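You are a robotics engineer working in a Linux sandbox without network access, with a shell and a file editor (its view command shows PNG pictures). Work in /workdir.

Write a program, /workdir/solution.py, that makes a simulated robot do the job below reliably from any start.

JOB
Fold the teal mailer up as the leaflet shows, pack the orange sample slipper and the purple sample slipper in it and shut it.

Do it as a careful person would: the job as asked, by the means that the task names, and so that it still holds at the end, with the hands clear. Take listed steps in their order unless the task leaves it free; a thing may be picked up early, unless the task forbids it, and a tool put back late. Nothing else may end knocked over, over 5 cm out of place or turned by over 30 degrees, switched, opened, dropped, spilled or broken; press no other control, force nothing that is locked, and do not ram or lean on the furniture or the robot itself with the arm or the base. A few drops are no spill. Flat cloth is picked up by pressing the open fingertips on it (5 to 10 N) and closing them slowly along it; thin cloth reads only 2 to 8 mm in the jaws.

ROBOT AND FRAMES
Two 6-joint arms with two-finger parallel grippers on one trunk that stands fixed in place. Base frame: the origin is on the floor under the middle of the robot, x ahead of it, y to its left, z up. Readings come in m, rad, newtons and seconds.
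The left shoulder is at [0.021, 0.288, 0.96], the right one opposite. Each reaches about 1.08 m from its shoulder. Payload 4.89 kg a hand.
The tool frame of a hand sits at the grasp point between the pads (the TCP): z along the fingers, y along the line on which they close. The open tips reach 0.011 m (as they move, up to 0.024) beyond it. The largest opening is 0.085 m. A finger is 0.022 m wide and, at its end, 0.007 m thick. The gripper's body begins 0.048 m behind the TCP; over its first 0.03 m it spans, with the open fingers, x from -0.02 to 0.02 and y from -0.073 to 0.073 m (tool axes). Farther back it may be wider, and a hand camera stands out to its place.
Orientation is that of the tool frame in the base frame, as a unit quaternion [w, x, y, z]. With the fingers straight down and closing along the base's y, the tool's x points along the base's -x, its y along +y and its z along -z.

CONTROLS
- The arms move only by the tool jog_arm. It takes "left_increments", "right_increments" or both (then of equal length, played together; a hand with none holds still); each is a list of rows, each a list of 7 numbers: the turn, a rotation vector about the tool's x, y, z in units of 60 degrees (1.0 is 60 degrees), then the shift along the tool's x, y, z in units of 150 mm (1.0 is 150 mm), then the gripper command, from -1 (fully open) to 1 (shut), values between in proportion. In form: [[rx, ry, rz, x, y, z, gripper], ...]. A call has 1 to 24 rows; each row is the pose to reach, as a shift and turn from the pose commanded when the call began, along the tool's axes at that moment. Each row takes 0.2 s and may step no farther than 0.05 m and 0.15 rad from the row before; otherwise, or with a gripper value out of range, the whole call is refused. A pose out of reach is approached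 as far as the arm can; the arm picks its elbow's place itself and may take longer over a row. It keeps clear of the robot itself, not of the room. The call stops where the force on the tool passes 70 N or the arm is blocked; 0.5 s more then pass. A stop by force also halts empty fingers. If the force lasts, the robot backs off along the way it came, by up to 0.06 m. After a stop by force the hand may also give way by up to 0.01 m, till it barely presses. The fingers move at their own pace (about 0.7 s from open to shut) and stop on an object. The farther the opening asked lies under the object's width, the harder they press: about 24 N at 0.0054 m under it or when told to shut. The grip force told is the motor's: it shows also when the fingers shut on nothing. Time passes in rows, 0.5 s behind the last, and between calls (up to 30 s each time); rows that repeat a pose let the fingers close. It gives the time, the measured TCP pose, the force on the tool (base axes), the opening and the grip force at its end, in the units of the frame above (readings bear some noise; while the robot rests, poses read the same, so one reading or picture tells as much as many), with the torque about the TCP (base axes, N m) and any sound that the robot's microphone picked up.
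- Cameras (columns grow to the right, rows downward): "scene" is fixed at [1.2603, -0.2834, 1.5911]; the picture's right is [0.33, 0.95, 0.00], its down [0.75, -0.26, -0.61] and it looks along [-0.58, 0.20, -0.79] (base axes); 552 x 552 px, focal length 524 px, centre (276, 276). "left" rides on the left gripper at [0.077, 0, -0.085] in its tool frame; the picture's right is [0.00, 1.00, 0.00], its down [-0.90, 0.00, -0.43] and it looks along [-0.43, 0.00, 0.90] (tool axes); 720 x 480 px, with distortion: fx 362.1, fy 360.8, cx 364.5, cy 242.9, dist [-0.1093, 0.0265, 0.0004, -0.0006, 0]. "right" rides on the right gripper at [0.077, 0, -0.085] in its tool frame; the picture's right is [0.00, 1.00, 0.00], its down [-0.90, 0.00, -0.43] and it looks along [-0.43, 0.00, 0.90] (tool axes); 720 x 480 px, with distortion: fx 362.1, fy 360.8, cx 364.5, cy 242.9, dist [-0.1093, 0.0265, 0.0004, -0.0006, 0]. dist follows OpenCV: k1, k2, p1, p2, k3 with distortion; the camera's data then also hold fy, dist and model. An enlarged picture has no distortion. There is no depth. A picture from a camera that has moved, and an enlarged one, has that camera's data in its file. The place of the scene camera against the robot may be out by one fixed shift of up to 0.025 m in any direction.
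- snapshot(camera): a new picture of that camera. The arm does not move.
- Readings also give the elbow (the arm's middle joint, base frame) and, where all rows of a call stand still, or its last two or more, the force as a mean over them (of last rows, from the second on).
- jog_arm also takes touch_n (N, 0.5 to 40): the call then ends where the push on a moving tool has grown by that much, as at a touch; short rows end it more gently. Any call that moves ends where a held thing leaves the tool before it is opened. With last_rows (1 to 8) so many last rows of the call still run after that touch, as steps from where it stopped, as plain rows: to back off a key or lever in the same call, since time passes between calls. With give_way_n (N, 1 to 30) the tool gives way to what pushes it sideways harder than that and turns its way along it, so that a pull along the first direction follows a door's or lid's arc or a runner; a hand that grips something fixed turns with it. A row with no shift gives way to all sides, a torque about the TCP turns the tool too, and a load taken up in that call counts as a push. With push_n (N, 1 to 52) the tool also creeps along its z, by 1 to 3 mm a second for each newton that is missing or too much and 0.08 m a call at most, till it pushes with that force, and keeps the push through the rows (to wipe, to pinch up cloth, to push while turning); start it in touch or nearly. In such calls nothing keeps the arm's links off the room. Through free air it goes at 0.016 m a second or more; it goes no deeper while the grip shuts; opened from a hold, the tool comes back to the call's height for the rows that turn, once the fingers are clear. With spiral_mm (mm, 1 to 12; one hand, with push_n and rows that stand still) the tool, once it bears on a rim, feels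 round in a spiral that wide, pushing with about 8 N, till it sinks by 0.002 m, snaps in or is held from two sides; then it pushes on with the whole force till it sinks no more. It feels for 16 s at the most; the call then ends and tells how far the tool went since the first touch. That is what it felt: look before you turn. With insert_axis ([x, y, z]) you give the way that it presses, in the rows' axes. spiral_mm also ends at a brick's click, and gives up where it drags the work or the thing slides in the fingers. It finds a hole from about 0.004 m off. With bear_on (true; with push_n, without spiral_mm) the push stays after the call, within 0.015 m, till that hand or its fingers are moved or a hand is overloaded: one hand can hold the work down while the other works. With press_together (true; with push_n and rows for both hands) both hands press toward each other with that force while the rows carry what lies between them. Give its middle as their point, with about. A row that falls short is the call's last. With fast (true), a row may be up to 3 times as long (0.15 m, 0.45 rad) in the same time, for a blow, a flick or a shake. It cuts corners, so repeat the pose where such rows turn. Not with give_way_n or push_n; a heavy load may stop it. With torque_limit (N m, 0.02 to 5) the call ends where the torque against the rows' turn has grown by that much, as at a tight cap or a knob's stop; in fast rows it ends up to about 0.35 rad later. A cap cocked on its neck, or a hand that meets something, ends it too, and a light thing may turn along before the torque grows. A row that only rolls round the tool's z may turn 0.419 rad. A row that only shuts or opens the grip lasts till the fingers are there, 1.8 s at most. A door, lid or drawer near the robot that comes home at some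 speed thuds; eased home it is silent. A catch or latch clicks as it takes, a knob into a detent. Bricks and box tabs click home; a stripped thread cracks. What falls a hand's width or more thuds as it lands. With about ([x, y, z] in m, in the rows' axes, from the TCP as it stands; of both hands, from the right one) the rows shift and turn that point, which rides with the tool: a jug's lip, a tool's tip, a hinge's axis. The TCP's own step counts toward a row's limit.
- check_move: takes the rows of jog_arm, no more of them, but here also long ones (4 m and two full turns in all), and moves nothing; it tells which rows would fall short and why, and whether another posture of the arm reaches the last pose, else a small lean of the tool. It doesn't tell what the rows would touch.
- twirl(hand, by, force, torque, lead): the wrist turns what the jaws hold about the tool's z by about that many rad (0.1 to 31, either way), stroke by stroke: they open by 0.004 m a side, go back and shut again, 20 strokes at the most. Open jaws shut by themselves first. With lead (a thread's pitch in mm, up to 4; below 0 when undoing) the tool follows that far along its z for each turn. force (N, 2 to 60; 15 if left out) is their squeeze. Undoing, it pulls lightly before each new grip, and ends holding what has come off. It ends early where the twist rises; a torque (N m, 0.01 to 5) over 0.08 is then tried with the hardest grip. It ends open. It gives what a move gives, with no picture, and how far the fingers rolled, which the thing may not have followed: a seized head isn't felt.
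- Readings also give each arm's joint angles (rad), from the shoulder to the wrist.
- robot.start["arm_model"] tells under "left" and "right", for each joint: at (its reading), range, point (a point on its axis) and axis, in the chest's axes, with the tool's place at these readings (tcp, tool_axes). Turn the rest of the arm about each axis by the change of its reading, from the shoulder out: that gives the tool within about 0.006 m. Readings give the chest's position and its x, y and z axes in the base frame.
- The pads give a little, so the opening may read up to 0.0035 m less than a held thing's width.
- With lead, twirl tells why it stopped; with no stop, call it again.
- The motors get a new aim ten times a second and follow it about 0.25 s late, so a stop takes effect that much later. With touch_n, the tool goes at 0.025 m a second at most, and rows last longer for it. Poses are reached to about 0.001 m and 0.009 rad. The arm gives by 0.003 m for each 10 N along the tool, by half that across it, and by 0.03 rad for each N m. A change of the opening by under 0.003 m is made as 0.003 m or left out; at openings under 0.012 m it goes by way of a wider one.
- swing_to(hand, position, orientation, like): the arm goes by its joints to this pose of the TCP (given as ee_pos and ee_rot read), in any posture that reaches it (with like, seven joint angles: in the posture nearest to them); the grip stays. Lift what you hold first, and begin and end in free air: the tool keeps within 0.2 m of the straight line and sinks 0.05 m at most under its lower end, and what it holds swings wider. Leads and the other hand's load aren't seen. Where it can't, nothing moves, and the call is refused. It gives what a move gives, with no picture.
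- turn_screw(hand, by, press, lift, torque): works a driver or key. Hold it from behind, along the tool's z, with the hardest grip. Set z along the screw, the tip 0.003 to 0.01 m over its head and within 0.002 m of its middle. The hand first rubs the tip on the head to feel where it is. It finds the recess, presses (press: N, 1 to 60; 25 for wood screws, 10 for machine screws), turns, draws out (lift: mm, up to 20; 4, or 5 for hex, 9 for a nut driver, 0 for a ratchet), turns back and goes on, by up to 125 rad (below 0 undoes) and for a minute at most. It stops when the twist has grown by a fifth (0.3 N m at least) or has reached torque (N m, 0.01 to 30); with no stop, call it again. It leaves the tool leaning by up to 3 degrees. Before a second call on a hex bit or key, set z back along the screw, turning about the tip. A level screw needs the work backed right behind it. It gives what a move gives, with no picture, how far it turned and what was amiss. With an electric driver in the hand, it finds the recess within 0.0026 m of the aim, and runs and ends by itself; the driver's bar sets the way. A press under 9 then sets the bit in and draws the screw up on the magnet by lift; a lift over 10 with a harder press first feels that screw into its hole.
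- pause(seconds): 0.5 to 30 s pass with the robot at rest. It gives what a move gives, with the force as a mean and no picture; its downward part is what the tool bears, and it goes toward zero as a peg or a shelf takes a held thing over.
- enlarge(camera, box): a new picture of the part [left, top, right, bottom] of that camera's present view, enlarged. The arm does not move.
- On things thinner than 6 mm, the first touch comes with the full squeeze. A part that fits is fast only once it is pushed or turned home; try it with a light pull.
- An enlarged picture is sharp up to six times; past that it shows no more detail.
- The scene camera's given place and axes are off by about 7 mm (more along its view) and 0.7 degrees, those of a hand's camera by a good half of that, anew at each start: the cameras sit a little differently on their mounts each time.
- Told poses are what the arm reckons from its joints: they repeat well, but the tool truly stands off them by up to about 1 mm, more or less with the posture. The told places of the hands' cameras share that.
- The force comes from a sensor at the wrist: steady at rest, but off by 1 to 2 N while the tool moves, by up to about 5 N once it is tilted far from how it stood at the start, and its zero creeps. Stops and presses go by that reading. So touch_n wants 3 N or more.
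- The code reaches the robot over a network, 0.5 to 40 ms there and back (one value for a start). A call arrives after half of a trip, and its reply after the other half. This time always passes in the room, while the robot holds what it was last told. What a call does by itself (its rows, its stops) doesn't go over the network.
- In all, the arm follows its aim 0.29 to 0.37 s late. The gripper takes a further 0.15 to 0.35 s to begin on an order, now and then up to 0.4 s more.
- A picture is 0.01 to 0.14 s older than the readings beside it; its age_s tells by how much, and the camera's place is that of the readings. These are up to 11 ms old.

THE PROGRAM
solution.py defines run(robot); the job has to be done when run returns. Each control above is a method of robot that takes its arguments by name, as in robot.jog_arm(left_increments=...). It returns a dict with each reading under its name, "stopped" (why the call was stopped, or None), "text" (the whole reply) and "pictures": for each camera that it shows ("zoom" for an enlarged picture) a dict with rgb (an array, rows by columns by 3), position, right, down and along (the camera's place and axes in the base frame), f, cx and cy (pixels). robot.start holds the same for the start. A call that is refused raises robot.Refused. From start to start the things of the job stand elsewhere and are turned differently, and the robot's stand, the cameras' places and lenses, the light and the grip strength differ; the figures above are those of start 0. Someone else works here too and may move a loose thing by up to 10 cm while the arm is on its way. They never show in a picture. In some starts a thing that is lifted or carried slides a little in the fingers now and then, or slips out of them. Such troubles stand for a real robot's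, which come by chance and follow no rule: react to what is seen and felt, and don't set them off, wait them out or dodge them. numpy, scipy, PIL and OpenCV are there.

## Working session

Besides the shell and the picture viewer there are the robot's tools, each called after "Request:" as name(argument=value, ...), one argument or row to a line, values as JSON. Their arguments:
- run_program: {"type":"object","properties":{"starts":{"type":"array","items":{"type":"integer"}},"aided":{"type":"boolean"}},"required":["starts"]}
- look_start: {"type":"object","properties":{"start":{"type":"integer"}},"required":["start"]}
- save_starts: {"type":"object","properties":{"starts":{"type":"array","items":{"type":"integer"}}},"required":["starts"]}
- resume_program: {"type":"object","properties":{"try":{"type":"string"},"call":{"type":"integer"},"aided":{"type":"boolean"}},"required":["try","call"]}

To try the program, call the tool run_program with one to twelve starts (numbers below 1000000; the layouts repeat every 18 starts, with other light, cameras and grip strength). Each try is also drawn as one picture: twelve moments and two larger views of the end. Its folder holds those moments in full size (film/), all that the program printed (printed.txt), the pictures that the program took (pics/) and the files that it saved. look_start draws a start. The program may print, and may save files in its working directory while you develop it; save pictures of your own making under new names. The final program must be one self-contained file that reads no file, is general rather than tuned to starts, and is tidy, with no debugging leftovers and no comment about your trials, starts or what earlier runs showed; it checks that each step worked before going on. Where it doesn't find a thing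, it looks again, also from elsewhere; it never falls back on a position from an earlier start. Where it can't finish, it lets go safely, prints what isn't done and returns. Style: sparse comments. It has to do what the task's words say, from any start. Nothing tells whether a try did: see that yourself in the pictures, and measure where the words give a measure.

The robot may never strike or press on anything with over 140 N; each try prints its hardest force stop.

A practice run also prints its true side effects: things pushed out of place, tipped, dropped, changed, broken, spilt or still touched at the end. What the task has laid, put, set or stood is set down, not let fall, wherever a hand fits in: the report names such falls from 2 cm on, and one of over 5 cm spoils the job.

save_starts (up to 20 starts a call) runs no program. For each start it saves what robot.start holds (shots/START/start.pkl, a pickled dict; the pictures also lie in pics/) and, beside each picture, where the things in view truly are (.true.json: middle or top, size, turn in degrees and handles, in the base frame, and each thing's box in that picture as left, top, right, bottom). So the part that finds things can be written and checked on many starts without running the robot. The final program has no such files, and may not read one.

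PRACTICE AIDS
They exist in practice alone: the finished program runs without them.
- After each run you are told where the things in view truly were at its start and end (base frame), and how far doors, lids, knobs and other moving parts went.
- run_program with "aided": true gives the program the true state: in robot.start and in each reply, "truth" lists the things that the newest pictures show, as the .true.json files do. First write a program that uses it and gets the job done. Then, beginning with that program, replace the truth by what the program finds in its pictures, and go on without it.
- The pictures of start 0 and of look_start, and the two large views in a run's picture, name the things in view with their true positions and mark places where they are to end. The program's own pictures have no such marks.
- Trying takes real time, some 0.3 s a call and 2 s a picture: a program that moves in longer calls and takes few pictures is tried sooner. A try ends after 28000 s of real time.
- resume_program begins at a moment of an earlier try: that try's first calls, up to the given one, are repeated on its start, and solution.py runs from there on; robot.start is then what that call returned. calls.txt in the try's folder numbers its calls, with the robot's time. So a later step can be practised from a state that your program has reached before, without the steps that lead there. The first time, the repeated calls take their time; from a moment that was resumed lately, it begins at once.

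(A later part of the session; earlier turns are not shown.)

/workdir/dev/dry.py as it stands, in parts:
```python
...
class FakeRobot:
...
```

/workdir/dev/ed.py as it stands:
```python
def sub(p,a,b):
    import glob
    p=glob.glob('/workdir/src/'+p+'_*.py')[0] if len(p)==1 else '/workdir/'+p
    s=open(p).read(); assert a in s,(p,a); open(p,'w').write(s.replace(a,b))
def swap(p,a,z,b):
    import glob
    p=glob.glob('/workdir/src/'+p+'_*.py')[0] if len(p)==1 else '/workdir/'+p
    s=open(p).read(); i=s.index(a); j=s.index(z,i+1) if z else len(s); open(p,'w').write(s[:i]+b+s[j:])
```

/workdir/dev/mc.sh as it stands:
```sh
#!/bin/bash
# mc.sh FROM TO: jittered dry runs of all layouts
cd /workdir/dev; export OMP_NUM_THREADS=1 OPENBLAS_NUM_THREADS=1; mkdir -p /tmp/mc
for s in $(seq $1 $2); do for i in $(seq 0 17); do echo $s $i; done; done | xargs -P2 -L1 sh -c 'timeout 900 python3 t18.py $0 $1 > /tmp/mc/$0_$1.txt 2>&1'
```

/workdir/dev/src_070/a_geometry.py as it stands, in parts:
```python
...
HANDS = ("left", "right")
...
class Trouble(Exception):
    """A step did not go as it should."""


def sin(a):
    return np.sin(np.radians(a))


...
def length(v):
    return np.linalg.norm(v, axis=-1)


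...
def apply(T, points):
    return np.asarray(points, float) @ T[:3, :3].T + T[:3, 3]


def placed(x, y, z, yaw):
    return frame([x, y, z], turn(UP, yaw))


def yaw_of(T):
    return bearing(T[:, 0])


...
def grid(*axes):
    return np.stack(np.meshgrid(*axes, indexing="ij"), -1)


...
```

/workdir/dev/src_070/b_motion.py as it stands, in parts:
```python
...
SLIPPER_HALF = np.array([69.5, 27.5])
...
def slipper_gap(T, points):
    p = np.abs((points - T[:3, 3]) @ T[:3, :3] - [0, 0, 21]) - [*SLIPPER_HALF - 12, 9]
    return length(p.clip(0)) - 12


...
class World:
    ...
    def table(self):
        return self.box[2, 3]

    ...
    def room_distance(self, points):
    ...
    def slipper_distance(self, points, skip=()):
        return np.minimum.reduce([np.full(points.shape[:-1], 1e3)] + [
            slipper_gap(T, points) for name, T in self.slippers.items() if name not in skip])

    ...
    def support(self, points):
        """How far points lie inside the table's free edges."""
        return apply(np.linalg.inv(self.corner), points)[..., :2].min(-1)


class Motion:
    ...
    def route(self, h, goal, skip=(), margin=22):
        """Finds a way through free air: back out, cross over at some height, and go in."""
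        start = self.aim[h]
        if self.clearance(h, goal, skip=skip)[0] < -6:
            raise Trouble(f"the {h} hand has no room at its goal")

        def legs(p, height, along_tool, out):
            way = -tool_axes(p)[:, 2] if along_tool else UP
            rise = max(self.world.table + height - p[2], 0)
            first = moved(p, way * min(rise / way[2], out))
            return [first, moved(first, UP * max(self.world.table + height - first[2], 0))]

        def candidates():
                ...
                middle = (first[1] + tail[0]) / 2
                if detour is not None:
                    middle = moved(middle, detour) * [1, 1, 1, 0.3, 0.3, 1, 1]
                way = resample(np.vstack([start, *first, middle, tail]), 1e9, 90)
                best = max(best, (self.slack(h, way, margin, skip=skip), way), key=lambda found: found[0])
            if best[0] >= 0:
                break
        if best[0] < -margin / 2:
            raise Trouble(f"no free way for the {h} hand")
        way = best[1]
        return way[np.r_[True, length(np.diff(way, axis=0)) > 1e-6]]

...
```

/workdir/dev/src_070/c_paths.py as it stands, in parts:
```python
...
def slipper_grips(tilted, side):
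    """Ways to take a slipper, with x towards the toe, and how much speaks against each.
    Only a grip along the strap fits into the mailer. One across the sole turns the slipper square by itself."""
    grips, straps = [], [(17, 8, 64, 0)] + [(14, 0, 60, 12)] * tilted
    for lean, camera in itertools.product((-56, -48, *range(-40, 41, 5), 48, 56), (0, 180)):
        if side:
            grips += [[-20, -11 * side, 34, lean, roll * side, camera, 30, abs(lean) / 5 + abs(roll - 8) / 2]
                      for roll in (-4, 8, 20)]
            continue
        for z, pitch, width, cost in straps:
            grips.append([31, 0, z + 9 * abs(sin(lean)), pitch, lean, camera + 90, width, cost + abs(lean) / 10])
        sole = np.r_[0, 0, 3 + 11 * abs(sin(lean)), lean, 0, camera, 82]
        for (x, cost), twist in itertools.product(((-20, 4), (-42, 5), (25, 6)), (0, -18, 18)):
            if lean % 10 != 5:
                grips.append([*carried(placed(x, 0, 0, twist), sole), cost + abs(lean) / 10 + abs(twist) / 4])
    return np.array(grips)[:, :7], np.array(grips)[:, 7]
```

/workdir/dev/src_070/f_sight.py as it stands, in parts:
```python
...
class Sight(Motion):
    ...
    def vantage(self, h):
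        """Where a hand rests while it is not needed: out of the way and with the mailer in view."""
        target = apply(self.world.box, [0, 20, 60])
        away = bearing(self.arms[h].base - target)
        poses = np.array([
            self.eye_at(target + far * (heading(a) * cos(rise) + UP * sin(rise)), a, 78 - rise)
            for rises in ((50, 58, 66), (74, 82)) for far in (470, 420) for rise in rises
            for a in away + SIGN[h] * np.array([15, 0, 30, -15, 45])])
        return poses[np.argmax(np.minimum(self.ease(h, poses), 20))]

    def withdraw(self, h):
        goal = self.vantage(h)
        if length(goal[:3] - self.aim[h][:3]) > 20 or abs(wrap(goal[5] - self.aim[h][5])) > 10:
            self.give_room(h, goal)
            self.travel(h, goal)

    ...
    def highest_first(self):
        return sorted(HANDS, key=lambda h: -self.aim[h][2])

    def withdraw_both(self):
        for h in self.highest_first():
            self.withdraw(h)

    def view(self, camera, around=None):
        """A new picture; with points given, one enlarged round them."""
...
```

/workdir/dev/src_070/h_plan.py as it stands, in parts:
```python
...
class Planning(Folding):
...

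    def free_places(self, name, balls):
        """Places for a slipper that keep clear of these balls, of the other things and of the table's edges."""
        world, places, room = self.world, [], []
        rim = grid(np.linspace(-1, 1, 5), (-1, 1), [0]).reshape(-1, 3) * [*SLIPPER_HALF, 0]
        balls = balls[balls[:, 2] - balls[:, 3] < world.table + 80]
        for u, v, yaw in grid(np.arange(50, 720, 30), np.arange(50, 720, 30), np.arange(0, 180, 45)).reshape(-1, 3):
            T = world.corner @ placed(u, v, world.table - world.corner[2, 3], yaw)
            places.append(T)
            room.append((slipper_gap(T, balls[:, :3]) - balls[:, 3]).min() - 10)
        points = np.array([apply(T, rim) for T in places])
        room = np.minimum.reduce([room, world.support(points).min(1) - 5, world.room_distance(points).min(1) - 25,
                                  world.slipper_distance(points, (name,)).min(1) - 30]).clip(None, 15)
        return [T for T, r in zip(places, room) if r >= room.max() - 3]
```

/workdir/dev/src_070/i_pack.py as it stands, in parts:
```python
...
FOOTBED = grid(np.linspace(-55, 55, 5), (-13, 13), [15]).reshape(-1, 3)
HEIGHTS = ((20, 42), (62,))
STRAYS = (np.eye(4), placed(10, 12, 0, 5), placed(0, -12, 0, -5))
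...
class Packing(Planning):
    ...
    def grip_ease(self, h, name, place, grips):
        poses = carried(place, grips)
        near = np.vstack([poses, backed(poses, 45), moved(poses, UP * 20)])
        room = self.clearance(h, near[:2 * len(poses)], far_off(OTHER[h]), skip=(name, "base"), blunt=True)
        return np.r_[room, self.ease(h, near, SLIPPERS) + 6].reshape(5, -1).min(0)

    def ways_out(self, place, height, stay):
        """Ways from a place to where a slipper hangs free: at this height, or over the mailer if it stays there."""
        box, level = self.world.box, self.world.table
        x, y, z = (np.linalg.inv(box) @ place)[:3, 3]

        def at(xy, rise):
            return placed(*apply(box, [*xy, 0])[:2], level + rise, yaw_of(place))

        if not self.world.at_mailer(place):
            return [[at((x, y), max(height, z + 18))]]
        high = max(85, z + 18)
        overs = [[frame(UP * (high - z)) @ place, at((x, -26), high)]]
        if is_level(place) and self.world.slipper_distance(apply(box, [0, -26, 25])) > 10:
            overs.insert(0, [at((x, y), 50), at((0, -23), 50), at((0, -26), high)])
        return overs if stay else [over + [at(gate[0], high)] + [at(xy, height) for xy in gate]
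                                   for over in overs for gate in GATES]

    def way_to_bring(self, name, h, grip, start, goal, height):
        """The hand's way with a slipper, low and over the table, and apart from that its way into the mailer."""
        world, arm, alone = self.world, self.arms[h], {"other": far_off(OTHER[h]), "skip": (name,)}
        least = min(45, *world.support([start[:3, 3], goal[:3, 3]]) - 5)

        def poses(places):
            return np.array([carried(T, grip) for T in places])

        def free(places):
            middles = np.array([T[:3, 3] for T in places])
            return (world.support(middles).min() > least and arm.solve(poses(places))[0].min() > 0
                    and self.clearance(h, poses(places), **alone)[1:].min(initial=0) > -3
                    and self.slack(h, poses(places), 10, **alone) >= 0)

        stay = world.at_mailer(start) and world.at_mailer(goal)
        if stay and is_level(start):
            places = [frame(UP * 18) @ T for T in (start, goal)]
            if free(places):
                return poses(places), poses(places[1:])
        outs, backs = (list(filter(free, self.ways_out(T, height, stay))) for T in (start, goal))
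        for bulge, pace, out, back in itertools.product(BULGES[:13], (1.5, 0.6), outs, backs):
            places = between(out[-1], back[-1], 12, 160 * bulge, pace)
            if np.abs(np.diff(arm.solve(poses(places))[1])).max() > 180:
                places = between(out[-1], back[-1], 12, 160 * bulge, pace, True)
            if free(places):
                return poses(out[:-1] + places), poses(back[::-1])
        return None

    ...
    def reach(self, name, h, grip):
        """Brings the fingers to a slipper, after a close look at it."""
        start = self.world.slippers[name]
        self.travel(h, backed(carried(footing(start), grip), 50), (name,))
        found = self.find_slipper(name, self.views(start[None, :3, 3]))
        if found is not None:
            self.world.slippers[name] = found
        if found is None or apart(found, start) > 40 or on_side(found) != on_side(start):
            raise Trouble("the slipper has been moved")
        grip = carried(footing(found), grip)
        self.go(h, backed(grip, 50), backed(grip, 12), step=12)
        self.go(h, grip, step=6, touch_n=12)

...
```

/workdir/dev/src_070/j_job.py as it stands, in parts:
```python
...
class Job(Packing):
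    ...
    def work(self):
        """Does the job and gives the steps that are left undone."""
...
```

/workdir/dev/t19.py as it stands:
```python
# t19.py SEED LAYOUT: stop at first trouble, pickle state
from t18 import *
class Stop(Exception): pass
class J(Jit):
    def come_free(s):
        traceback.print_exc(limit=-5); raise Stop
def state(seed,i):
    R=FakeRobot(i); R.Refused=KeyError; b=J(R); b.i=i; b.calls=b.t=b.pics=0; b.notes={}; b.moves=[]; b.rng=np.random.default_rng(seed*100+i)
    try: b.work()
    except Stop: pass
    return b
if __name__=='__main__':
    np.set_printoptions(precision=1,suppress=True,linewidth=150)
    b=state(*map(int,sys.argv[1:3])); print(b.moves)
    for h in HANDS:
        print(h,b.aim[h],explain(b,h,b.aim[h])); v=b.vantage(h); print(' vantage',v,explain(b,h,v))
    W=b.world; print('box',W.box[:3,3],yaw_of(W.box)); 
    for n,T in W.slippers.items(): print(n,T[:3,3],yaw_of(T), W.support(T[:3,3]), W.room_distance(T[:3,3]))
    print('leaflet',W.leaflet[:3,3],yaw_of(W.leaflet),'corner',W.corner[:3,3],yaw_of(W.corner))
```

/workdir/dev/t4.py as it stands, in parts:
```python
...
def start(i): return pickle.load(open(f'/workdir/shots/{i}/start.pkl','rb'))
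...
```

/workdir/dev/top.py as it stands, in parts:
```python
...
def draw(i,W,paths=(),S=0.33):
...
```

```bash
cd /workdir/dev && cat > t20.py <<'E'
from t19 import *
np.set_printoptions(precision=1,suppress=True,linewidth=150)
b=state(7,8); W=b.world; name='orange'; start=W.slippers[name]
print('place',b.place[:3,3],yaw_of(b.place),'first',b.first_place[:3,3])
P=b.free_places(name,b.space); print(len(P))
inv=np.linalg.inv(W.corner)
import collections
d=collections.defaultdict(list)
for T in P: d[tuple((inv@T)[:2,3].round().astype(int).tolist())].append(T)
grips,costs=slipper_grips(False,False)
for k,Ts in d.items():
    T=Ts[0]; r=min(length((T[:3,3]-a.base)[:2]) for a in b.arms.values())
    if r<860: print(k,T[:2,3],len(Ts),round(r),[[round(b.grip_ease(h,name,T,grips).max()) for T in Ts] for h in HANDS])
print((inv@start)[:2,3],[b.grip_ease(h,name,start,grips).max() for h in HANDS])
E
python3 t20.py 2>/dev/null; cat /tmp/mc/*_8.txt | grep -v "^fold"
```

```text
folding the front wall: the orange slipper cannot be set aside
place [514.5 -59.8 739.5] -89.99999999999999 first [ 618.7 -294.9  739.5]
103
[ 95.1 151.9] [np.float64(25.362520176484008), np.float64(25.907832945714812)]
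ok 1 8  ol(31,8)>670,228^20 [box[-26.  38.]] Cr>512,-57,-90 ol(31,8)>725,-49^42 or(31,26)>545,-47^20 pr(31,8)>481,-50^20 cpu 75 
ok 2 8  ol(31,8)>669,211^20 [purple[-24. -22.]] Cr>495,-64,-90 ol(31,8)>622,173^20 or(31,22)>525,-44^20 pr(31,8)>463,-48^20 cpu 45 
ok 3 8  ol(31,8)>683,211^20 [purple[-45.  17.]] Cr>509,-64,-90 ol(31,17)>675,126^20 or(31,22)>538,-74^20 pr(31,8)>473,-49^20 cpu 34 
ok 4 8  ol(31,8)>668,201^20 [orange[-74. -52.]] ol(31,8)>668,201^20 Cr>509,-55,-90 ol(31,8)>716,47^20 ol(31,9)>716,47^20 or(31,22)>537,-72^20 pr(31,8)>477,-42^20 cpu 66 
ok 5 8  ol(31,8)>684,200^20 [purple[10. 95.]] Cr>501,-60,-90 ol(31,17)>660,137^20 or(31,22)>534,-79^20 pr(31,8)>472,-53^20 cpu 43 
ok 6 8  ol(31,8)>681,219^20 Cr>506,-56,-90 ol(31,9)>669,92^42 or(31,22)>539,-62^20 pr(31,8)>477,-40^20 cpu 56 
FAIL 7 8 ['folding the front wall'] TROUBLE TROUBLE TROUBLE TROUBLE TROUBLE TROUBLE TROUBLE TROUBLE TROUBLE or(31,8)>735,-602^20 cpu 30 
```

```bash
cd /workdir/dev && cat ed.py && cat > a.py <<'E'
from ed import *
sub('c','''((-20, 4), (-42, 5), (25, 6)), (0, -18, 18)):
            if lean % 10 != 5:''','''((-20, 4), (-42, 5), (25, 6)), (0, -18, 18, -24, 24)):
            if lean % 10 != 5 and (abs(twist) < 20 or abs(lean) >= 40):''')
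sub('c','(-56, -48, *range(-40, 41, 5), 48, 56)','(-56, -48, -44, *range(-40, 41, 5), 44, 48, 56)')
sub('f','''        for h in self.highest_first():
            self.withdraw(h)

''','''        first, second = self.highest_first()
        with contextlib.suppress(NoWay):
            self.withdraw(first)
        self.withdraw(second)
        self.withdraw(first)

''')
sub('a','''    """A step did not go as it should."""
''','''    """A step did not go as it should."""


class NoWay(Trouble):
    """A hand cannot get to where it is wanted."""
''')
sub('b','raise Trouble(f"the {h} hand has no room at its goal")','raise NoWay(f"the {h} hand has no room at its goal")')
sub('b','raise Trouble(f"no free way for the {h} hand")','raise NoWay(f"no free way for the {h} hand")')
swap('h','    def free_places',None,'''    def free_places(self, name, balls):
        """Places for a slipper clear of these balls, the other things and the table's edges; roomy, near ones first."""
        world = self.world
        rim = grid(np.linspace(-1, 1, 5), (-1, 1), [0]).reshape(-1, 3) * [*SLIPPER_HALF, 0]
        balls = balls[balls[:, 2] - balls[:, 3] < world.table + 80]
        places = [world.corner @ placed(u, v, world.table - world.corner[2, 3], yaw)
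                  for u in range(50, 720, 30) for v in range(50, 720, 30) for yaw in range(0, 180, 45)]
        places = [T for T in places if min(length((T[:3, 3] - arm.base)[:2]) for arm in self.arms.values()) < 800]
        points = np.array([apply(T, rim) for T in places])
        room = np.minimum.reduce([[(slipper_gap(T, balls[:, :3]) - balls[:, 3]).min() - 10 for T in places],
                                  world.support(points).min(1) - 5, world.room_distance(points).min(1) - 25,
                                  world.slipper_distance(points, (name,)).min(1) - 30]).clip(None, 12)
        order = np.lexsort((length(points.mean(1) - world.slippers[name][:3, 3]).round(), -(room // 4)))
        return [places[i] for i in order if room[i] >= min(room.max() - 3, -4)]
''')
sub('i','''        start = self.world.slippers[name]
        places = sorted(self.free_places(name, balls), key=lambda T: length((T - start)[:3, 3]))
        places = [T for T in places if min(length((T[:3, 3] - arm.base)[:2]) for arm in self.arms.values()) < 800]
''','''        start, places = self.world.slippers[name], self.free_places(name, balls)
''')
E
python3 a.py; for c in "2 1" "4 5" "7 8" "3 1"; do echo $c; done | OMP_NUM_THREADS=1 xargs -P2 -L1 python3 t18.py
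```

```text
def sub(p,a,b):
    import glob
    p=glob.glob('/workdir/src/'+p+'_*.py')[0] if len(p)==1 else '/workdir/'+p
    s=open(p).read(); assert a in s,(p,a); open(p,'w').write(s.replace(a,b))
def swap(p,a,z,b):
    import glob
    p=glob.glob('/workdir/src/'+p+'_*.py')[0] if len(p)==1 else '/workdir/'+p
    s=open(p).read(); i=s.index(a); j=s.index(z,i+1) if z else len(s); open(p,'w').write(s[:i]+b+s[j:])
ok 4 5  ol(31,8)>356,9^20 Cl>502,12,-90 ol(31,22)>533,2^20 pl(-42,40)>814,169^20 pl(31,8)>473,30^20 cpu 13 
ok 7 8  ol(31,8)>669,194^20 Cr>515,-60,-90 ol(31,8)>713,-2^20 or(31,22)>552,-42^20 pr(31,8)>493,-46^20 cpu 31 
ok 2 1  or(31,9)>702,93^20 Cr>502,-211,-110 Cr>502,-211,-80 or(31,8)>797,-340^42 or(31,26)>530,-195^20 pr(31,8)>472,-212^20 cpu 64 
ok 3 1  or(31,13)>710,75^20 Cr>491,-207,-110 Cr>491,-207,-90 or(31,13)>708,-244^62 or(31,22)>524,-197^20 pr(31,8)>463,-195^20 cpu 130 
```

```bash
cd /workdir; rm /tmp/mc/*; dev/mc.sh 1 12; grep -c ^ok /tmp/mc/* | grep -v ":1"
```

```text
Still running in the background as job /tmp/bash_jobs.1000/ecee2b44bcd4 (pid 16078).
```

```bash
cd /workdir && cat src/g_steps.py
```

```text
from f_sight import *


SWAYS = ({"front": 94, "back": 98}, {"front": 82, "back": 82})


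def inside(sx):
    return [(sx * x, y) for x in (0, 20, 40) for y in (-25, -10, 5)]


def beside(sx):
    return [(sx * x, y) for x in (145, 158) for y in (-25, -10)]


def side_work():
    return np.vstack([side_edge(1).path(70), roll_path()])


class Folding(Sight):
    """The folds. The hand h works on the mailer's side of the same name while the other one holds it."""

    def on(self, path, h="right"):
        return carried(self.world.box, mirrored(path, SIGN[h]))

    def felt(self, h, zero):
        return (self.force(h) - zero) @ self.world.box[:3, :3]

    def nudge(self, h, by, width=None, **options):
        self.shift(h, self.world.box[:3, :3] @ by, width, **options)

    def expect(self, h, **folds):
        self.world.folds.update({f"{h} {name}".replace("_", " "): angle for name, angle in folds.items()})

    def best_hold(self, h, spots, work, states):
        """The pose for holding the card down that leaves most room, also to the other hand on its path."""
        leans = [(0, 0)] + [(lean, towards) for lean in (12, 22, 32) for towards in range(0, 360, 45)]
        poses = np.array([pose([x, y, 0], camera, *lean) for x, y in spots for camera in range(0, 360, 45)
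                          for lean in leans])
        poses[:, 2] = CARD + np.abs(tool_axes(poses)[:, 2, :2]) @ [11, 4.5]
        room = np.minimum(22.0, self.world.support(self.on(poses)[:, :3]) - 15)
        for state in states:
            k = room > 0
            if k.any():
                room[k] = np.minimum(room[k], self.clearance(
                    h, self.on(poses[k]), None, {**self.world.folds, **state}, ("base",), True))
        theirs = self.arms[OTHER[h]].solve(resample(work, 30, 20))[2].reshape(-1, 4)
        theirs, best = theirs[theirs[:, 3] > 8.5], (-np.inf, poses[0])
        room -= length(poses[:, 3:5]) / 10
        for i in np.argsort(-room):
            if room[i] <= max(best[0], -5):
                break
            gap = gap_between(self.arms[h].solve(self.on(poses[i]))[2], theirs) - 5
            best = max(best, (min(room[i], gap), poses[i]), key=lambda found: found[0])
        return best[1], best[0]

    def hold(self, h, spots, force, work, states=({},)):
        p, room = self.best_hold(h, spots, work, states)
        if room < -3:
            raise Trouble("no room to hold the mailer down")
        self.press(h, self.on(p), force)

    def press(self, h, p, force):
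        """Presses on the card with the shut fingertips, without pushing it sideways."""
        self.travel(h, moved(p, UP * 8))
        self.confirm()
        zero = self.force(h)
        self.nudge(h, -UP * (8.5 + force / 4), step=6)
        for _ in range(5):
            f = self.felt(h, zero)
            if length(f[:2]) < 2.5 and abs(f[2] - force) < 0.1 * force + 1:
                return
            self.nudge(h, np.r_[f[:2] / 3, np.clip((f[2] - force) / 2.1, -9, 9)], step=6)
        if abs(self.felt(h, zero)[2] - force) > 0.3 * force:
            raise Trouble("the card is not held down")

    def let_go(self, h):
        p = self.aim[h].copy()
        p[:3] = self.measured(h)[:3]
        self.go(h, moved(p, UP * 2), moved(p, UP * 12), step=8)

    def bite(self, h, touch, normal, force):
        """Feels for the table beside a card's edge, then creeps against the edge until it presses with this force."""
        self.travel(h, moved(touch, normal * 7 + UP * 9))
        zero = self.force(h)
        self.shift(h, -UP * 11, step=5, rest=1)
        self.shift(h, UP * max(self.force(h)[2] - zero[2] - 1.5, 0) / 2.6 - normal * 3.5, step=4, rest=1)
        sliding, f = self.force(h), 0
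        while f < force and (touch - self.aim[h])[:3] @ normal < 4 + force / 1.5:
            self.shift(h, -normal * np.clip((force - f) / 2.5, 1, 1.5 if f < 2 else 3))
            f = (self.force(h) - sliding) @ normal
        if f < 0.4 * force:
            raise Trouble("the card's edge is not where it was seen")
        return zero

    def lift_edge(self, h, edge, force, stops, bowing=0):
        """Carries a flap's free edge up by friction, pressing it towards its crease all the way."""
        last, reach = edge.state(self.world.folds)
        if last < 2:
            last, reach = 0, edge.reach
        touch = edge.finger(last, reach)
        zero = self.bite(h, self.on(touch), self.world.box[:3, :3] @ edge.normal, force - 1)
        offset = apply(np.linalg.inv(self.world.box), self.aim[h][:3]) - touch[:3]
        reach, offset = reach + offset @ edge.out, offset - edge.out * (offset @ edge.out)
        for a in [a for a in stops if a > last + 2]:
            f, before = self.felt(h, zero), reach
            if f @ edge.normal < 0.2 * force * cos(last):
                raise Trouble("the flap slipped off the finger")
            wanted = min(force, np.interp(last, [20, 45], [force, 7]))
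            reach -= np.clip((wanted - f @ (edge.normal * cos(last) + UP * sin(last))) / 2.8, -0.6, 1.5)
            reach -= bowing * (a - last) * np.interp(a, [0, 20, 46, 60], [0, 1, 1, 0])
            angles = np.union1d(np.linspace(last, a, int(np.ceil((a - last) / 5)) + 1), edge.hand_over.clip(last, a))
            way = [edge.finger(b, np.interp(b, [last, a], [before, reach])) for b in angles[1:]]
            self.go(h, self.on(moved(way, offset)), step=6, degrees=3)
            last = a
        return reach

    def overfold(self, h, path, first):
        """Folds a wall right over, as far as it goes, so that it springs back to upright."""
        self.travel(h, self.on(path([first]), h)[0])
        zero = self.force(h)
        self.go(h, self.on(path(np.arange(first, 156, 5.0)), h), step=18, rest=1)
        for a in range(160, 201, 5):
            self.go(h, self.on(path([a]), h), step=4)
            if self.felt(h, zero)[2] > (30 if self.measured(h)[2] < self.world.table + 17 else 48):
                break
        self.go(h, self.on(path(np.arange(a, 60, -5.0)), h), step=25)

    def drag(self, h, finger, goal):
        """Slides the flat blank along under one fingertip."""
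        self.give_room(h, resample([self.on(finger), carried(goal, finger)], 50))
        self.press(h, self.on(finger), 33)
        self.shift(h, (goal - self.world.box)[:3, 3], step=15, rest=1)
        self.world.box = goal
        self.let_go(h)

    def fold_front(self, h):
        edge = front_edge(SIGN[h])
        work = np.vstack([self.on(edge.path(55)), self.on(front_path(np.arange(20, 181, 20.0)), h)])
        self.hold(OTHER[h], [(x, y) for x in (-15, 15) for y in (22, 34)], 44, work, ({}, {"front": 160}))
        if self.world.folds["front"] < 17:
            self.lift_edge(h, edge, 15, (9, 35, 55))
            self.nudge(h, edge.out * 45, step=20)
            self.world.folds["front"] = 22
        self.overfold(h, front_path, min(self.world.folds["front"] - 6, 55))
        self.nudge(h, [0, -20, 20])
        self.world.folds["front"] = 88
        for side in HANDS:
            self.expect(side, front_ear=-41)
        self.let_go(OTHER[h])

    def carry(self, h, grip, stops):
        """Takes the mailer by its front wall and slides it through these places."""
        path = [carried(B, grip) for B in stops]
        self.give_room(h, path)
        self.travel(h, self.on(moved(grip, [0, -45 * cos(self.world.folds["front"]), 0], 45)))
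        self.go(h, self.on(grip), rest=4)
        if not CARD / 2 < self.width(h) < 2 * CARD:
            raise Trouble("the front wall is not between the fingers")
        try:
            self.go(h, path, step=15, degrees=4, rest=1)
        finally:
            self.world.move_box(stops[np.argmin(length((np.array(path) - self.aim[h])[:, :3]))])
        self.shift(h, width=40, rest=3, loose=True)
        self.shift(h, UP * 50)

    def lift_back(self, h):
        """Raises the back wall by a wing. The finger eases off early, or the lid's crease would give way instead."""
        edge = back_edge(SIGN[h])
        self.hold(OTHER[h], [(SIGN[h] * x, y) for x in (25, 45) for y in (-15, 0)], 34, self.on(edge.path(85)),
                  ({}, {"back": 85, "lid": 12}))
        reach = self.lift_edge(h, edge, 4.5, (5, 8, 11))
        angles = np.linspace(max(edge.state(self.world.folds)[0], 11), 85, 16)
        path = self.on([edge.finger(a, reach + min((a - angles[0]) / 8, 2)) for a in angles])
        self.go(h, path[1:], step=10)
        self.go(h, path[angles > 27][::-1], step=20)
        self.nudge(h, edge.normal * 25)
        self.world.folds["back"] = 30
        self.let_go(OTHER[h])

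    def fold_back(self, h):
        first = min(LID_END.state(self.world.folds)[0] - 3.5, 70)
        states = [{"back": a, "left back ear": e, "right back ear": e}
                  for a, e in ((90, 0), (120, 0), (140, -20), (160, -75))]
        self.hold(OTHER[h], beside(-SIGN[h]), 35, self.on(back_path(np.arange(first, 181, 15.0)), h), states)
        self.overfold(h, back_path, first)
        self.nudge(h, UP * 40)
        self.world.folds.update(back=92, front=85)
        for side in HANDS:
            self.expect(side, back_ear=-41)
        self.let_go(OTHER[h])

    def fold_ears(self, h):
        self.hold(OTHER[h], inside(-SIGN[h]), 22, self.on(np.vstack([ear_path(1), ear_path(-1)]), h), SWAYS)
        for name, sy in ((h + " back ear", 1), (h + " front ear", -1)):
            if self.world.folds[name] < 80:
                path = self.on(ear_path(sy), h)
                self.travel(h, path[0])
                self.go(h, path, step=15, rest=2)
                self.go(h, path[:-8:-1], moved(path[-8], UP * 45), step=20)
                self.world.folds[name] = 88
        self.let_go(OTHER[h])

    def stand_walls(self, h):
        """Eases the front and back walls in as far as their creases will let them stay."""
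        front, back = self.on([pose([50, y, 45], 270) for y in (-110, -77.5)], h), self.on(upright_path(), h)
        self.hold(OTHER[h], beside(-SIGN[h]), 15, np.vstack([front, back]), SWAYS)
        self.travel(h, front[0])
        self.go(h, front, front[0], step=12)
        self.travel(h, back[0])
        self.go(h, back, step=20, rest=2)
        self.go(h, moved(back[-3], UP * 20), moved(back[-3], UP * 50))
        self.world.folds.update(front=90, back=88)
        self.let_go(OTHER[h])

    def raise_side(self, h):
        edge = side_edge(SIGN[h])
        reach = self.lift_edge(h, edge, 5, (3, 7, 11, 15, 20, 25, 31, 38, 46), 0.11)
        path = self.on([moved(edge.finger(a, reach), -UP * np.interp(a, [46, 65], [0, 10])) for a in range(50, 76, 5)])
        self.go(h, path, step=12, rest=2)
        self.go(h, path[::-1], step=20)
        self.nudge(h, [SIGN[h] * 50, 0, 0])
        self.expect(h, wall=27, strip=6, inner=2)

    def roll_side(self, h):
        """Rolls the inner wall over and down, and rocks the pinched walls until the tabs find their slots."""
        def pinch(width, lean, asked=0):
            return self.on(pose([102 - width / 2, 0, 14 + width / 2 * sin(lean)], 270, lean, 0, asked), h)

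        path = self.on(roll_path(self.world.folds[h + " strip"] + self.world.folds[h + " inner"] > 70), h)
        self.travel(h, path[0])
        self.nudge(OTHER[h], UP * 7)
        self.go(h, path[:-4], step=15)
        self.go(h, path[-4:], step=8, loose=True)
        self.go(h, pinch(29, 0, 29), rest=1, loose=True)
        for lean in (0, 0, 9, 0, 6, -1, 4, 0):
            width = self.width(h)
            self.go(h, pinch(max(width - 5, 11), lean, (width - 9) * (width > 21.5)), degrees=3, rest=2, loose=True)
        for width in (14, 17, 30):
            self.shift(h, width=width, rest=2, loose=True)
        self.nudge(h, UP * 55)

    def fold_side(self, h):
        self.hold(OTHER[h], inside(-SIGN[h]), 30, self.on(side_work(), h), SWAYS)
        if side_edge(SIGN[h]).state(self.world.folds)[0] < 22:
            self.raise_side(h)
        self.clicks = 0
        self.roll_side(h)
        ridge = self.on(pose([97, 0, 68], 270), h)
        self.go(h, moved(ridge, UP * 12), rest=3)
        self.go(h, moved(ridge, -UP * 8), step=6, rest=1)
        self.go(h, moved(ridge, UP * 12))
        self.expect(h, **dict.fromkeys(("wall", "strip", "inner"), 90 if self.clicks else 50))
        self.let_go(OTHER[h])

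    def fold_wing(self, h):
        self.press(OTHER[h], self.on(WALL_TOP, h), 28)
        path = self.on(wing_path(), h)
        self.travel(h, path[0])
        self.go(h, path, step=12, rest=2)
        self.go(h, path[:-9:-1], step=20)
        self.nudge(h, [SIGN[h] * 30, -10, 20])
        self.expect(h, wing=90)
        self.let_go(OTHER[h])

    def back_up(self, h):
        """Stands the other hand behind the back wall, so that the mailer cannot slide away."""
        self.travel(OTHER[h], self.on(moved(BACKSTOP, [0, 8, 0]), h))
        self.confirm()
        self.go(OTHER[h], self.on(BACKSTOP, h))

    def fold_tuck(self, h):
        self.back_up(h)
        path = self.on(tuck_path(self.world.folds["lid"] + self.world.folds["back"] - 90), h)
        self.travel(h, path[0])
        self.go(h, path[1:], step=8, rest=1)
        self.go(h, path[:4:-1], moved(path[5], UP * 40), step=15)
        self.world.folds.update(lid=15, tuck=55)

    def shut_lid(self, h):
        if self.world.folds["tuck"] < 35:
            self.fold_tuck(h)
        else:
            self.back_up(h)
        path = self.on(shutting_path(0), h)
        self.travel(h, moved(path[0], UP * 10), ("lid", "tuck"))
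        for p in path:
            self.go(h, p, step=8, loose=True)
        self.nudge(h, -UP * 9, step=4)
        self.nudge(h, UP * 30, width=0)
        self.world.folds.update(lid=90, tuck=90)
        self.go(h, self.on(moved(LID_TOP, UP * 30)))
        self.go(h, self.on([moved(LID_TOP, UP * z) for z in (4, -7)]), step=6, rest=1)
        self.nudge(h, UP * 60)
        self.nudge(OTHER[h], [0, 15, 10])
```

```bash
ls /tmp/mc | wc -l; grep -l -e FAIL -e TROUBLE -e Error /tmp/mc/* | while read f; do sort -u $f | cut -c1-250; done
```

```text
74
```

```bash
sleep 570; ls /tmp/mc | wc -l; grep -l -e FAIL -e TROUBLE -e Error /tmp/mc/* | while read f; do sort -u $f | cut -c1-250; done
```

```text
153
FAIL 8 1 ['folding the front wall'] or(31,8)>686,76^20 [box[ 60. -76.]] TROUBLE TROUBLE TROUBLE cpu 2 
looking: the left hand has no room at its goal
```

```bash
sleep 570; ls /tmp/mc | wc -l
```

```text
187
```

```bash
ls /tmp/mc | wc -l; grep -l -e FAIL -e TROUBLE -e Error /tmp/mc/* | while read f; do sort -u $f | cut -c1-250; done; grep -L -e ^ok -e FAIL /tmp/mc/*; grep -c '\^62' /tmp/mc/* | grep -v :0 | tr '\n' ' '; echo;  grep -c '\^42' /tmp/mc/* | grep -v :0 | tr '\n' ' '; echo; cat /tmp/mc/* | grep -o "'[^']*': -\?[0-9]*" | sort | awk -F: '{n[$1]++; if($2<m[$1])m[$1]=$2} END{for(k in n)print n[k],k,m[k]}' | sort -rn; cd /workdir/dev; python3 t19.py 8 1
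```

```text
216
FAIL 8 1 ['folding the front wall'] or(31,8)>686,76^20 [box[ 60. -76.]] TROUBLE TROUBLE TROUBLE cpu 2 
looking: the left hand has no room at its goal
/tmp/mc/4_1.txt
/tmp/mc/9_1.txt
/tmp/mc/3_1.txt:1 /tmp/mc/6_1.txt:1 /tmp/mc/6_9.txt:1 
/tmp/mc/10_1.txt:1 /tmp/mc/10_10.txt:1 /tmp/mc/10_8.txt:1 /tmp/mc/11_8.txt:1 /tmp/mc/12_1.txt:1 /tmp/mc/1_1.txt:1 /tmp/mc/1_8.txt:1 /tmp/mc/2_1.txt:1 /tmp/mc/3_10.txt:1 /tmp/mc/3_7.txt:1 /tmp/mc/5_1.txt:1 /tmp/mc/5_6.txt:1 /tmp/mc/6_10.txt:1 /tmp/mc/6_8.txt:1 /tmp/mc/7_10.txt:1 /tmp/mc/7_16.txt:1 
5 'reach<take l spare'  -1
5 'fold_ears<fold l room'  -7
2 'carry<carry l slipper'  -2
1 'travel<roll_side l slipper' 
1 'roll_side<roll_side l slipper' 
1 'reach<take l room' 
1 'move_slipper<move_slipper r spare'  -3
1 'carry<carry r slipper'  -3
looking: the left hand has no room at its goal
['or(31,8)>686,76^20', '[box[ 60. -76.]]']
left [ 616.1 -310.1 1110.8   -9.2   26.4  109.2   85. ] spare 39 roll 27 room 82@63 things 152@63 arms 177
 vantage [ 628.8 -406.7 1110.8  -15.9   23.1  124.5   85. ] spare -35 roll 8 room 72@47 things 152@63 arms 73
right [ 547.2 -572.6 1110.8  -28.    -1.5  183.1   85. ] spare 173 roll 42 room 82@63 things 152@63 arms 177
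 vantage [ 547.2 -572.6 1110.8  -28.    -1.5  183.1   85. ] spare 173 roll 42 room 82@63 things 152@63 arms 177
box [ 722.6 -577.4  739.5] -41.32888153505805
purple [ 932.  -678.   739.5] -116.00000000000001 234.79825699370082 336.67611716718807
orange [686.   74.5 739.5] 53.506012229439335 110.65239942087237 89.79719346998235
leaflet [ 839.9 -192.3  739.5] -46.76076839697861 corner [ 189.4 -261.1  739.5] -45.31775228654019Traceback (most recent call last):
  File "/workdir/dev/t18.py", line 23, in look
    s.looks+=1; s.withdraw_both()
                ~~~~~~~~~~~~~~~^^
  File "/workdir/src/f_sight.py", line 56, in withdraw_both
    self.withdraw(first)
    ~~~~~~~~~~~~~^^^^^^^
  File "/workdir/src/f_sight.py", line 36, in withdraw
    self.travel(h, goal)
    ~~~~~~~~~~~^^^^^^^^^
  File "/workdir/src/b_motion.py", line 241, in travel
    self.go(h, self.route(h, goal, skip), rest=1)
               ~~~~~~~~~~^^^^^^^^^^^^^^^
  File "/workdir/src/b_motion.py", line 204, in route
    raise NoWay(f"the {h} hand has no room at its goal")
a_geometry.NoWay: the left hand has no room at its goal
```

```bash
cd /workdir/dev; cat /tmp/mc/*_1.txt | cut -c1-220; cat top.py | head -50; cat > a.py <<'E'
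from ed import *
sub('f','''            for rises in ((50, 58, 66), (74, 82)) for far in (470, 420) for rise in rises
''','''            for fars, rises in (((470, 420), (50, 58, 66)), ((470, 420), (74, 82)), ((560, 680), (42, 34)))
            for far in fars for rise in rises
''')
sub('f','''for far in fars for rise in rises
            for a in away''','''for far in fars for rise in rises for a in away''')
E
python3 a.py
```

```text
ok 10 1  or(31,9)>692,65^20 [orange[15. 46.]] Cr>480,-216,-110 Cr>499,-200,-80 ol(-42,0)>739,-214^42 or(31,22)>526,-175^20 pr(31,8)>468,-191^20 cpu 23 
ok 11 1  or(31,9)>706,85^20 [orange[-37.  -0.]] Cr>491,-200,-110 Cr>491,-200,-90 ol(-20,0)>754,-194^20 or(31,26)>521,-177^20 pr(31,8)>461,-184^20 cpu 32 
ok 12 1  or(31,9)>684,71^20 [orange[-66. -33.]] Cr>478,-214,-110 Cr>478,-214,-80 or(31,8)>694,-205^42 or(31,26)>508,-183^20 pr(31,8)>449,-202^20 cpu 25 
ok 1 1  or(31,9)>687,58^20 [purple[-38.  54.]] Cr>480,-226,-110 Cr>500,-174,-80 ol(-42,10)>763,-241^42 or(31,22)>536,-152^20 pr(31,8)>476,-166^20 cpu 35 
ok 2 1  or(31,9)>702,93^20 Cr>502,-211,-110 Cr>502,-211,-80 or(31,8)>797,-340^42 or(31,26)>530,-195^20 pr(31,8)>472,-212^20 cpu 62 
ok 3 1  or(31,13)>710,75^20 Cr>491,-207,-110 Cr>491,-207,-90 or(31,13)>708,-244^62 or(31,22)>524,-197^20 pr(31,8)>463,-195^20 cpu 131 
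ok 5 1  or(31,8)>680,83^20 Cr>473,-202,-110 Cr>510,-168,-80 ol(-20,10)>772,-240^42 or(31,22)>538,-147^20 pr(31,8)>478,-161^20 cpu 31 
ok 6 1  or(31,13)>702,59^20 [orange[-49. -79.]] ol(31,13)>702,59^20 Cr>479,-207,-110 Cr>515,-173,-80 ol(-42,10)>756,-261^62 or(31,22)>542,-149^20 pr(31,8)>484,-168^20 cpu 110 {'reach<take l room': 0}
ok 7 1  or(31,8)>677,80^20 Cr>475,-208,-110 Cr>493,-191,-80 or(31,8)>691,-197^20 or(31,22)>525,-209^20 pr(31,8)>462,-189^20 cpu 31 
looking: the left hand has no room at its goal
looking: the left hand has no room at its goal
looking: the left hand has no room at its goal
FAIL 8 1 ['folding the front wall'] or(31,8)>686,76^20 [box[ 60. -76.]] TROUBLE TROUBLE TROUBLE cpu 2 
from dry2 import *
def draw(i,W,paths=(),S=0.33):
    im=np.full((int(1000*S),int(1300*S),3),255,np.uint8)
    px=lambda p:np.c_[(650-np.atleast_2d(p)[:,1])*S,(1200-np.atleast_2d(p)[:,0])*S].astype(np.int32)
    cv2.fillPoly(im,[px(apply(W.corner,[[0,0,0],[1500,0,0],[1500,770,0],[0,770,0]]))],(225,235,240))
    cv2.polylines(im,[px(apply(W.leaflet,[[-210,0,0],[210,0,0],[210,140,0],[-210,140,0]]))],1,(0,0,0))
    for n,T in panel_frames(W.folds).items(): cv2.polylines(im,[px(apply(W.box@T,np.c_[PANELS[n][3],np.zeros(len(PANELS[n][3]))]))],1,(130,130,0))
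    for n,T in W.slippers.items(): cv2.fillPoly(im,[px(apply(T,[[-69,-22,0],[40,-27,0],[69,0,0],[40,27,0],[-69,22,0]]))],(0,140,255) if n=='orange' else (160,0,130))
    for n,t in truths(i).items():
        if not any(k in n for k in ('mailer','slipper')) and 'size' in t and max(t['size'])<0.4:
            c=np.array(t.get('centre',t.get('top')))*1000; cv2.circle(im,tuple(px(c)[0].tolist()),int(max(t['size'][:2])*500*S),(150,150,255),1)
    for y in (420,-420): cv2.circle(im,tuple(px([60,y])[0].tolist()),int(880*S),(200,200,200),1)
    for p in paths: cv2.polylines(im,[px(p)],0,(0,0,255))
    cv2.putText(im,str(i),(5,20),0,0.6,(0,0,0),2); return cv2.copyMakeBorder(im,0,2,0,2,0)
if __name__=='__main__':
    D=pickle.load(open('packstate.pkl','rb')); ims=[]
    for i in [int(a) for a in sys.argv[1:]]:
        W=World(); W.__dict__.update(D[i][0]); ims.append(draw(i,W))
    cv2.imwrite('/workdir/pics/t.png',np.vstack([np.hstack(ims[k:k+3]) for k in range(0,len(ims),3)]))
```

```bash
cd /workdir/dev; cat > t21.py <<'E'
# t21.py LAYOUT seeds: states at first pack -> pickles + picture
from t19 import *
from top import draw
class K(J):
    def pack(s,name): raise Stop
def at_pack(seed,i):
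    R=FakeRobot(i); R.Refused=KeyError; b=K(R); b.i=i; b.calls=b.t=b.pics=0; b.notes={}; b.moves=[]; b.rng=np.random.default_rng(seed*100+i)
    try: b.work()
    except Stop: pass
    b.__class__=J
    return b
if __name__=='__main__':
    np.set_printoptions(precision=1,suppress=True,linewidth=150)
    i=int(sys.argv[1]); ims=[]
    grips,costs=slipper_grips(False,False)
    for seed in map(int,sys.argv[2:]):
        b=at_pack(seed,i); W=b.world; T=W.slippers['orange']; ims.append(draw(i,W,S=0.45)); print(seed,b.moves,T[:2,3],round(yaw_of(T)),W.support(T[:3,3]).round())
        for h in HANDS:
            e=b.grip_ease(h,'orange',T,grips); print(' ',h,'strap',[(int(g[4]),int(g[5])) for g in grips[(e>1)&(grips[:,6]==64)]],'sole',((e>1)&(grips[:,6]==82)).sum())
    cv2.imwrite('/workdir/pics/t.png',np.hstack(ims))
E
python3 t21.py 1 4 9 7
```

```text
4 ['or(31,9)>694,70^20', '[purple[-63.  -1.]]', 'Cr>472,-198,-110', 'Cr>508,-163,-100'] [696.6  75.4] 44 107.0
  left strap [(0, 90), (5, 90), (10, 90), (15, 90), (20, 90), (20, 270), (25, 90), (25, 270), (30, 90), (30, 270), (35, 90), (35, 270), (40, 90), (40, 270), (44, 90), (44, 270), (48, 90), (48, 270), (56, 270)] sole 28
  right strap [(0, 90), (5, 90), (10, 90), (15, 90), (20, 90), (20, 270), (25, 90), (25, 270), (30, 90), (30, 270), (35, 90), (35, 270), (40, 90), (40, 270), (44, 90), (44, 270), (48, 90), (48, 270), (56, 270)] sole 4
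9 ['or(31,13)>698,54^20', '[purple[-1. 54.]]', 'Cr>469,-207,-110', 'Cr>525,-157,-100'] [701.   51.9] 42 114.0
  left strap [(5, 90), (10, 90), (15, 90), (20, 90), (25, 90), (25, 270), (30, 90), (30, 270), (35, 90), (35, 270), (40, 90), (40, 270), (44, 90), (44, 270), (48, 90), (48, 270), (56, 270)] sole 7
  right strap [(5, 90), (10, 90), (15, 90), (20, 90), (25, 90), (25, 270), (30, 90), (30, 270), (35, 90), (35, 270), (40, 90), (40, 270), (44, 90), (44, 270), (48, 90), (48, 270), (56, 270)] sole 0
7 ['or(31,8)>677,80^20', 'Cr>475,-208,-110', 'Cr>493,-191,-80'] [673.3  78.5] 49 78.0
  left strap [(-5, 90), (0, 90), (5, 90), (10, 90), (15, 90), (15, 270), (20, 90), (20, 270), (25, 90), (25, 270), (30, 90), (30, 270), (35, 90), (35, 270), (40, 90), (40, 270), (44, 90), (44, 270), (48, 90), (48, 270), (56, 270)] sole 91
  right strap [(-5, 90), (0, 90), (5, 90), (10, 90), (15, 90), (15, 270), (20, 90), (20, 270), (25, 90), (25, 270), (30, 90), (30, 270), (35, 90), (35, 270), (40, 90), (40, 270), (44, 90), (44, 270), (48, 90), (48, 270), (56, 270)] sole 46
```

View /workdir/pics/t.png

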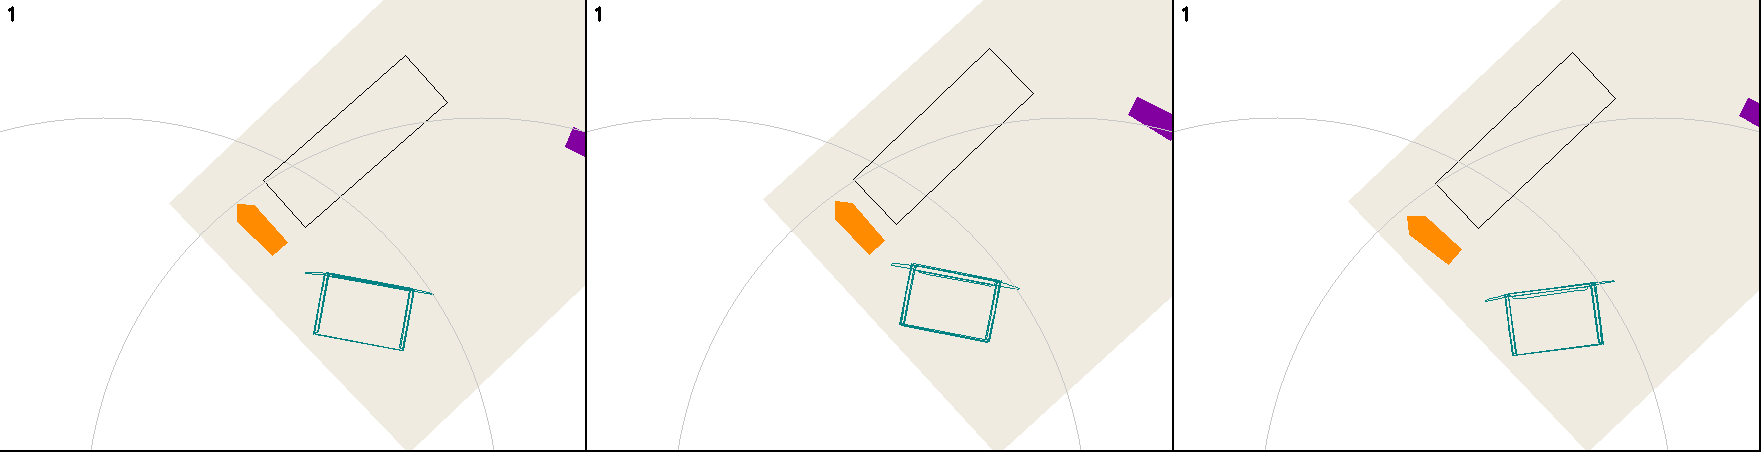

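```bash
cd /workdir/dev; cat > a.py <<'E'
from ed import *
sub('i','HEIGHTS = ((20, 42), (62,))','OVER_WALL = 85\nHEIGHTS = ((20, 42), (62, OVER_WALL))')
sub('i','high = max(85, z + 18)','high = max(OVER_WALL, z + 18)')
sub('i','''        """The hand's way with a slipper, low and over the table, and apart from that its way into the mailer."""''','''        """The hand's way with a slipper, and apart from that its way into the mailer. Low ways keep over the table."""''')
sub('i','least = min(45, *world.support([start[:3, 3], goal[:3, 3]]) - 5)','least = min(45, *world.support([start[:3, 3], goal[:3, 3]]) - 5) if height < OVER_WALL else -np.inf')
E
python3 a.py; for c in "4 1" "9 1" "8 1" "3 1" "6 9"; do echo $c; done | OMP_NUM_THREADS=1 xargs -P2 -L1 python3 t18.py
```

```text
ok 9 1  or(31,13)>698,54^20 [purple[-1. 54.]] Cr>469,-207,-110 Cr>525,-157,-100 ol(31,26)>556,-180^85 pr(31,8)>500,-143^20 cpu 76 
ok 4 1  or(31,9)>694,70^20 [purple[-63.  -1.]] Cr>472,-198,-110 Cr>508,-163,-100 ol(31,22)>535,-180^85 pr(31,8)>478,-140^20 cpu 81 
ok 3 1  or(31,13)>710,75^20 Cr>491,-207,-110 Cr>491,-207,-90 or(31,22)>522,-231^85 pr(31,8)>463,-198^20 cpu 83 
ok 8 1  or(31,8)>686,76^20 [box[ 60. -76.]] Cr>469,-195,-110 Cr>505,-160,-100 ol(31,26)>527,-177^85 pr(31,8)>469,-140^20 cpu 89 
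ok 6 9  ol(31,13)>331,395^20 [box[-5. 92.]] ol(31,9)>321,514^20 Cl>482,81,-90 ol(31,26)>514,96^20 pl(31,41)>769,189^62 pl(31,8)>451,94^20 cpu 84 {'move_slipper<move_slipper l spare': -1, 'travel<withdraw l spare': -1}
```

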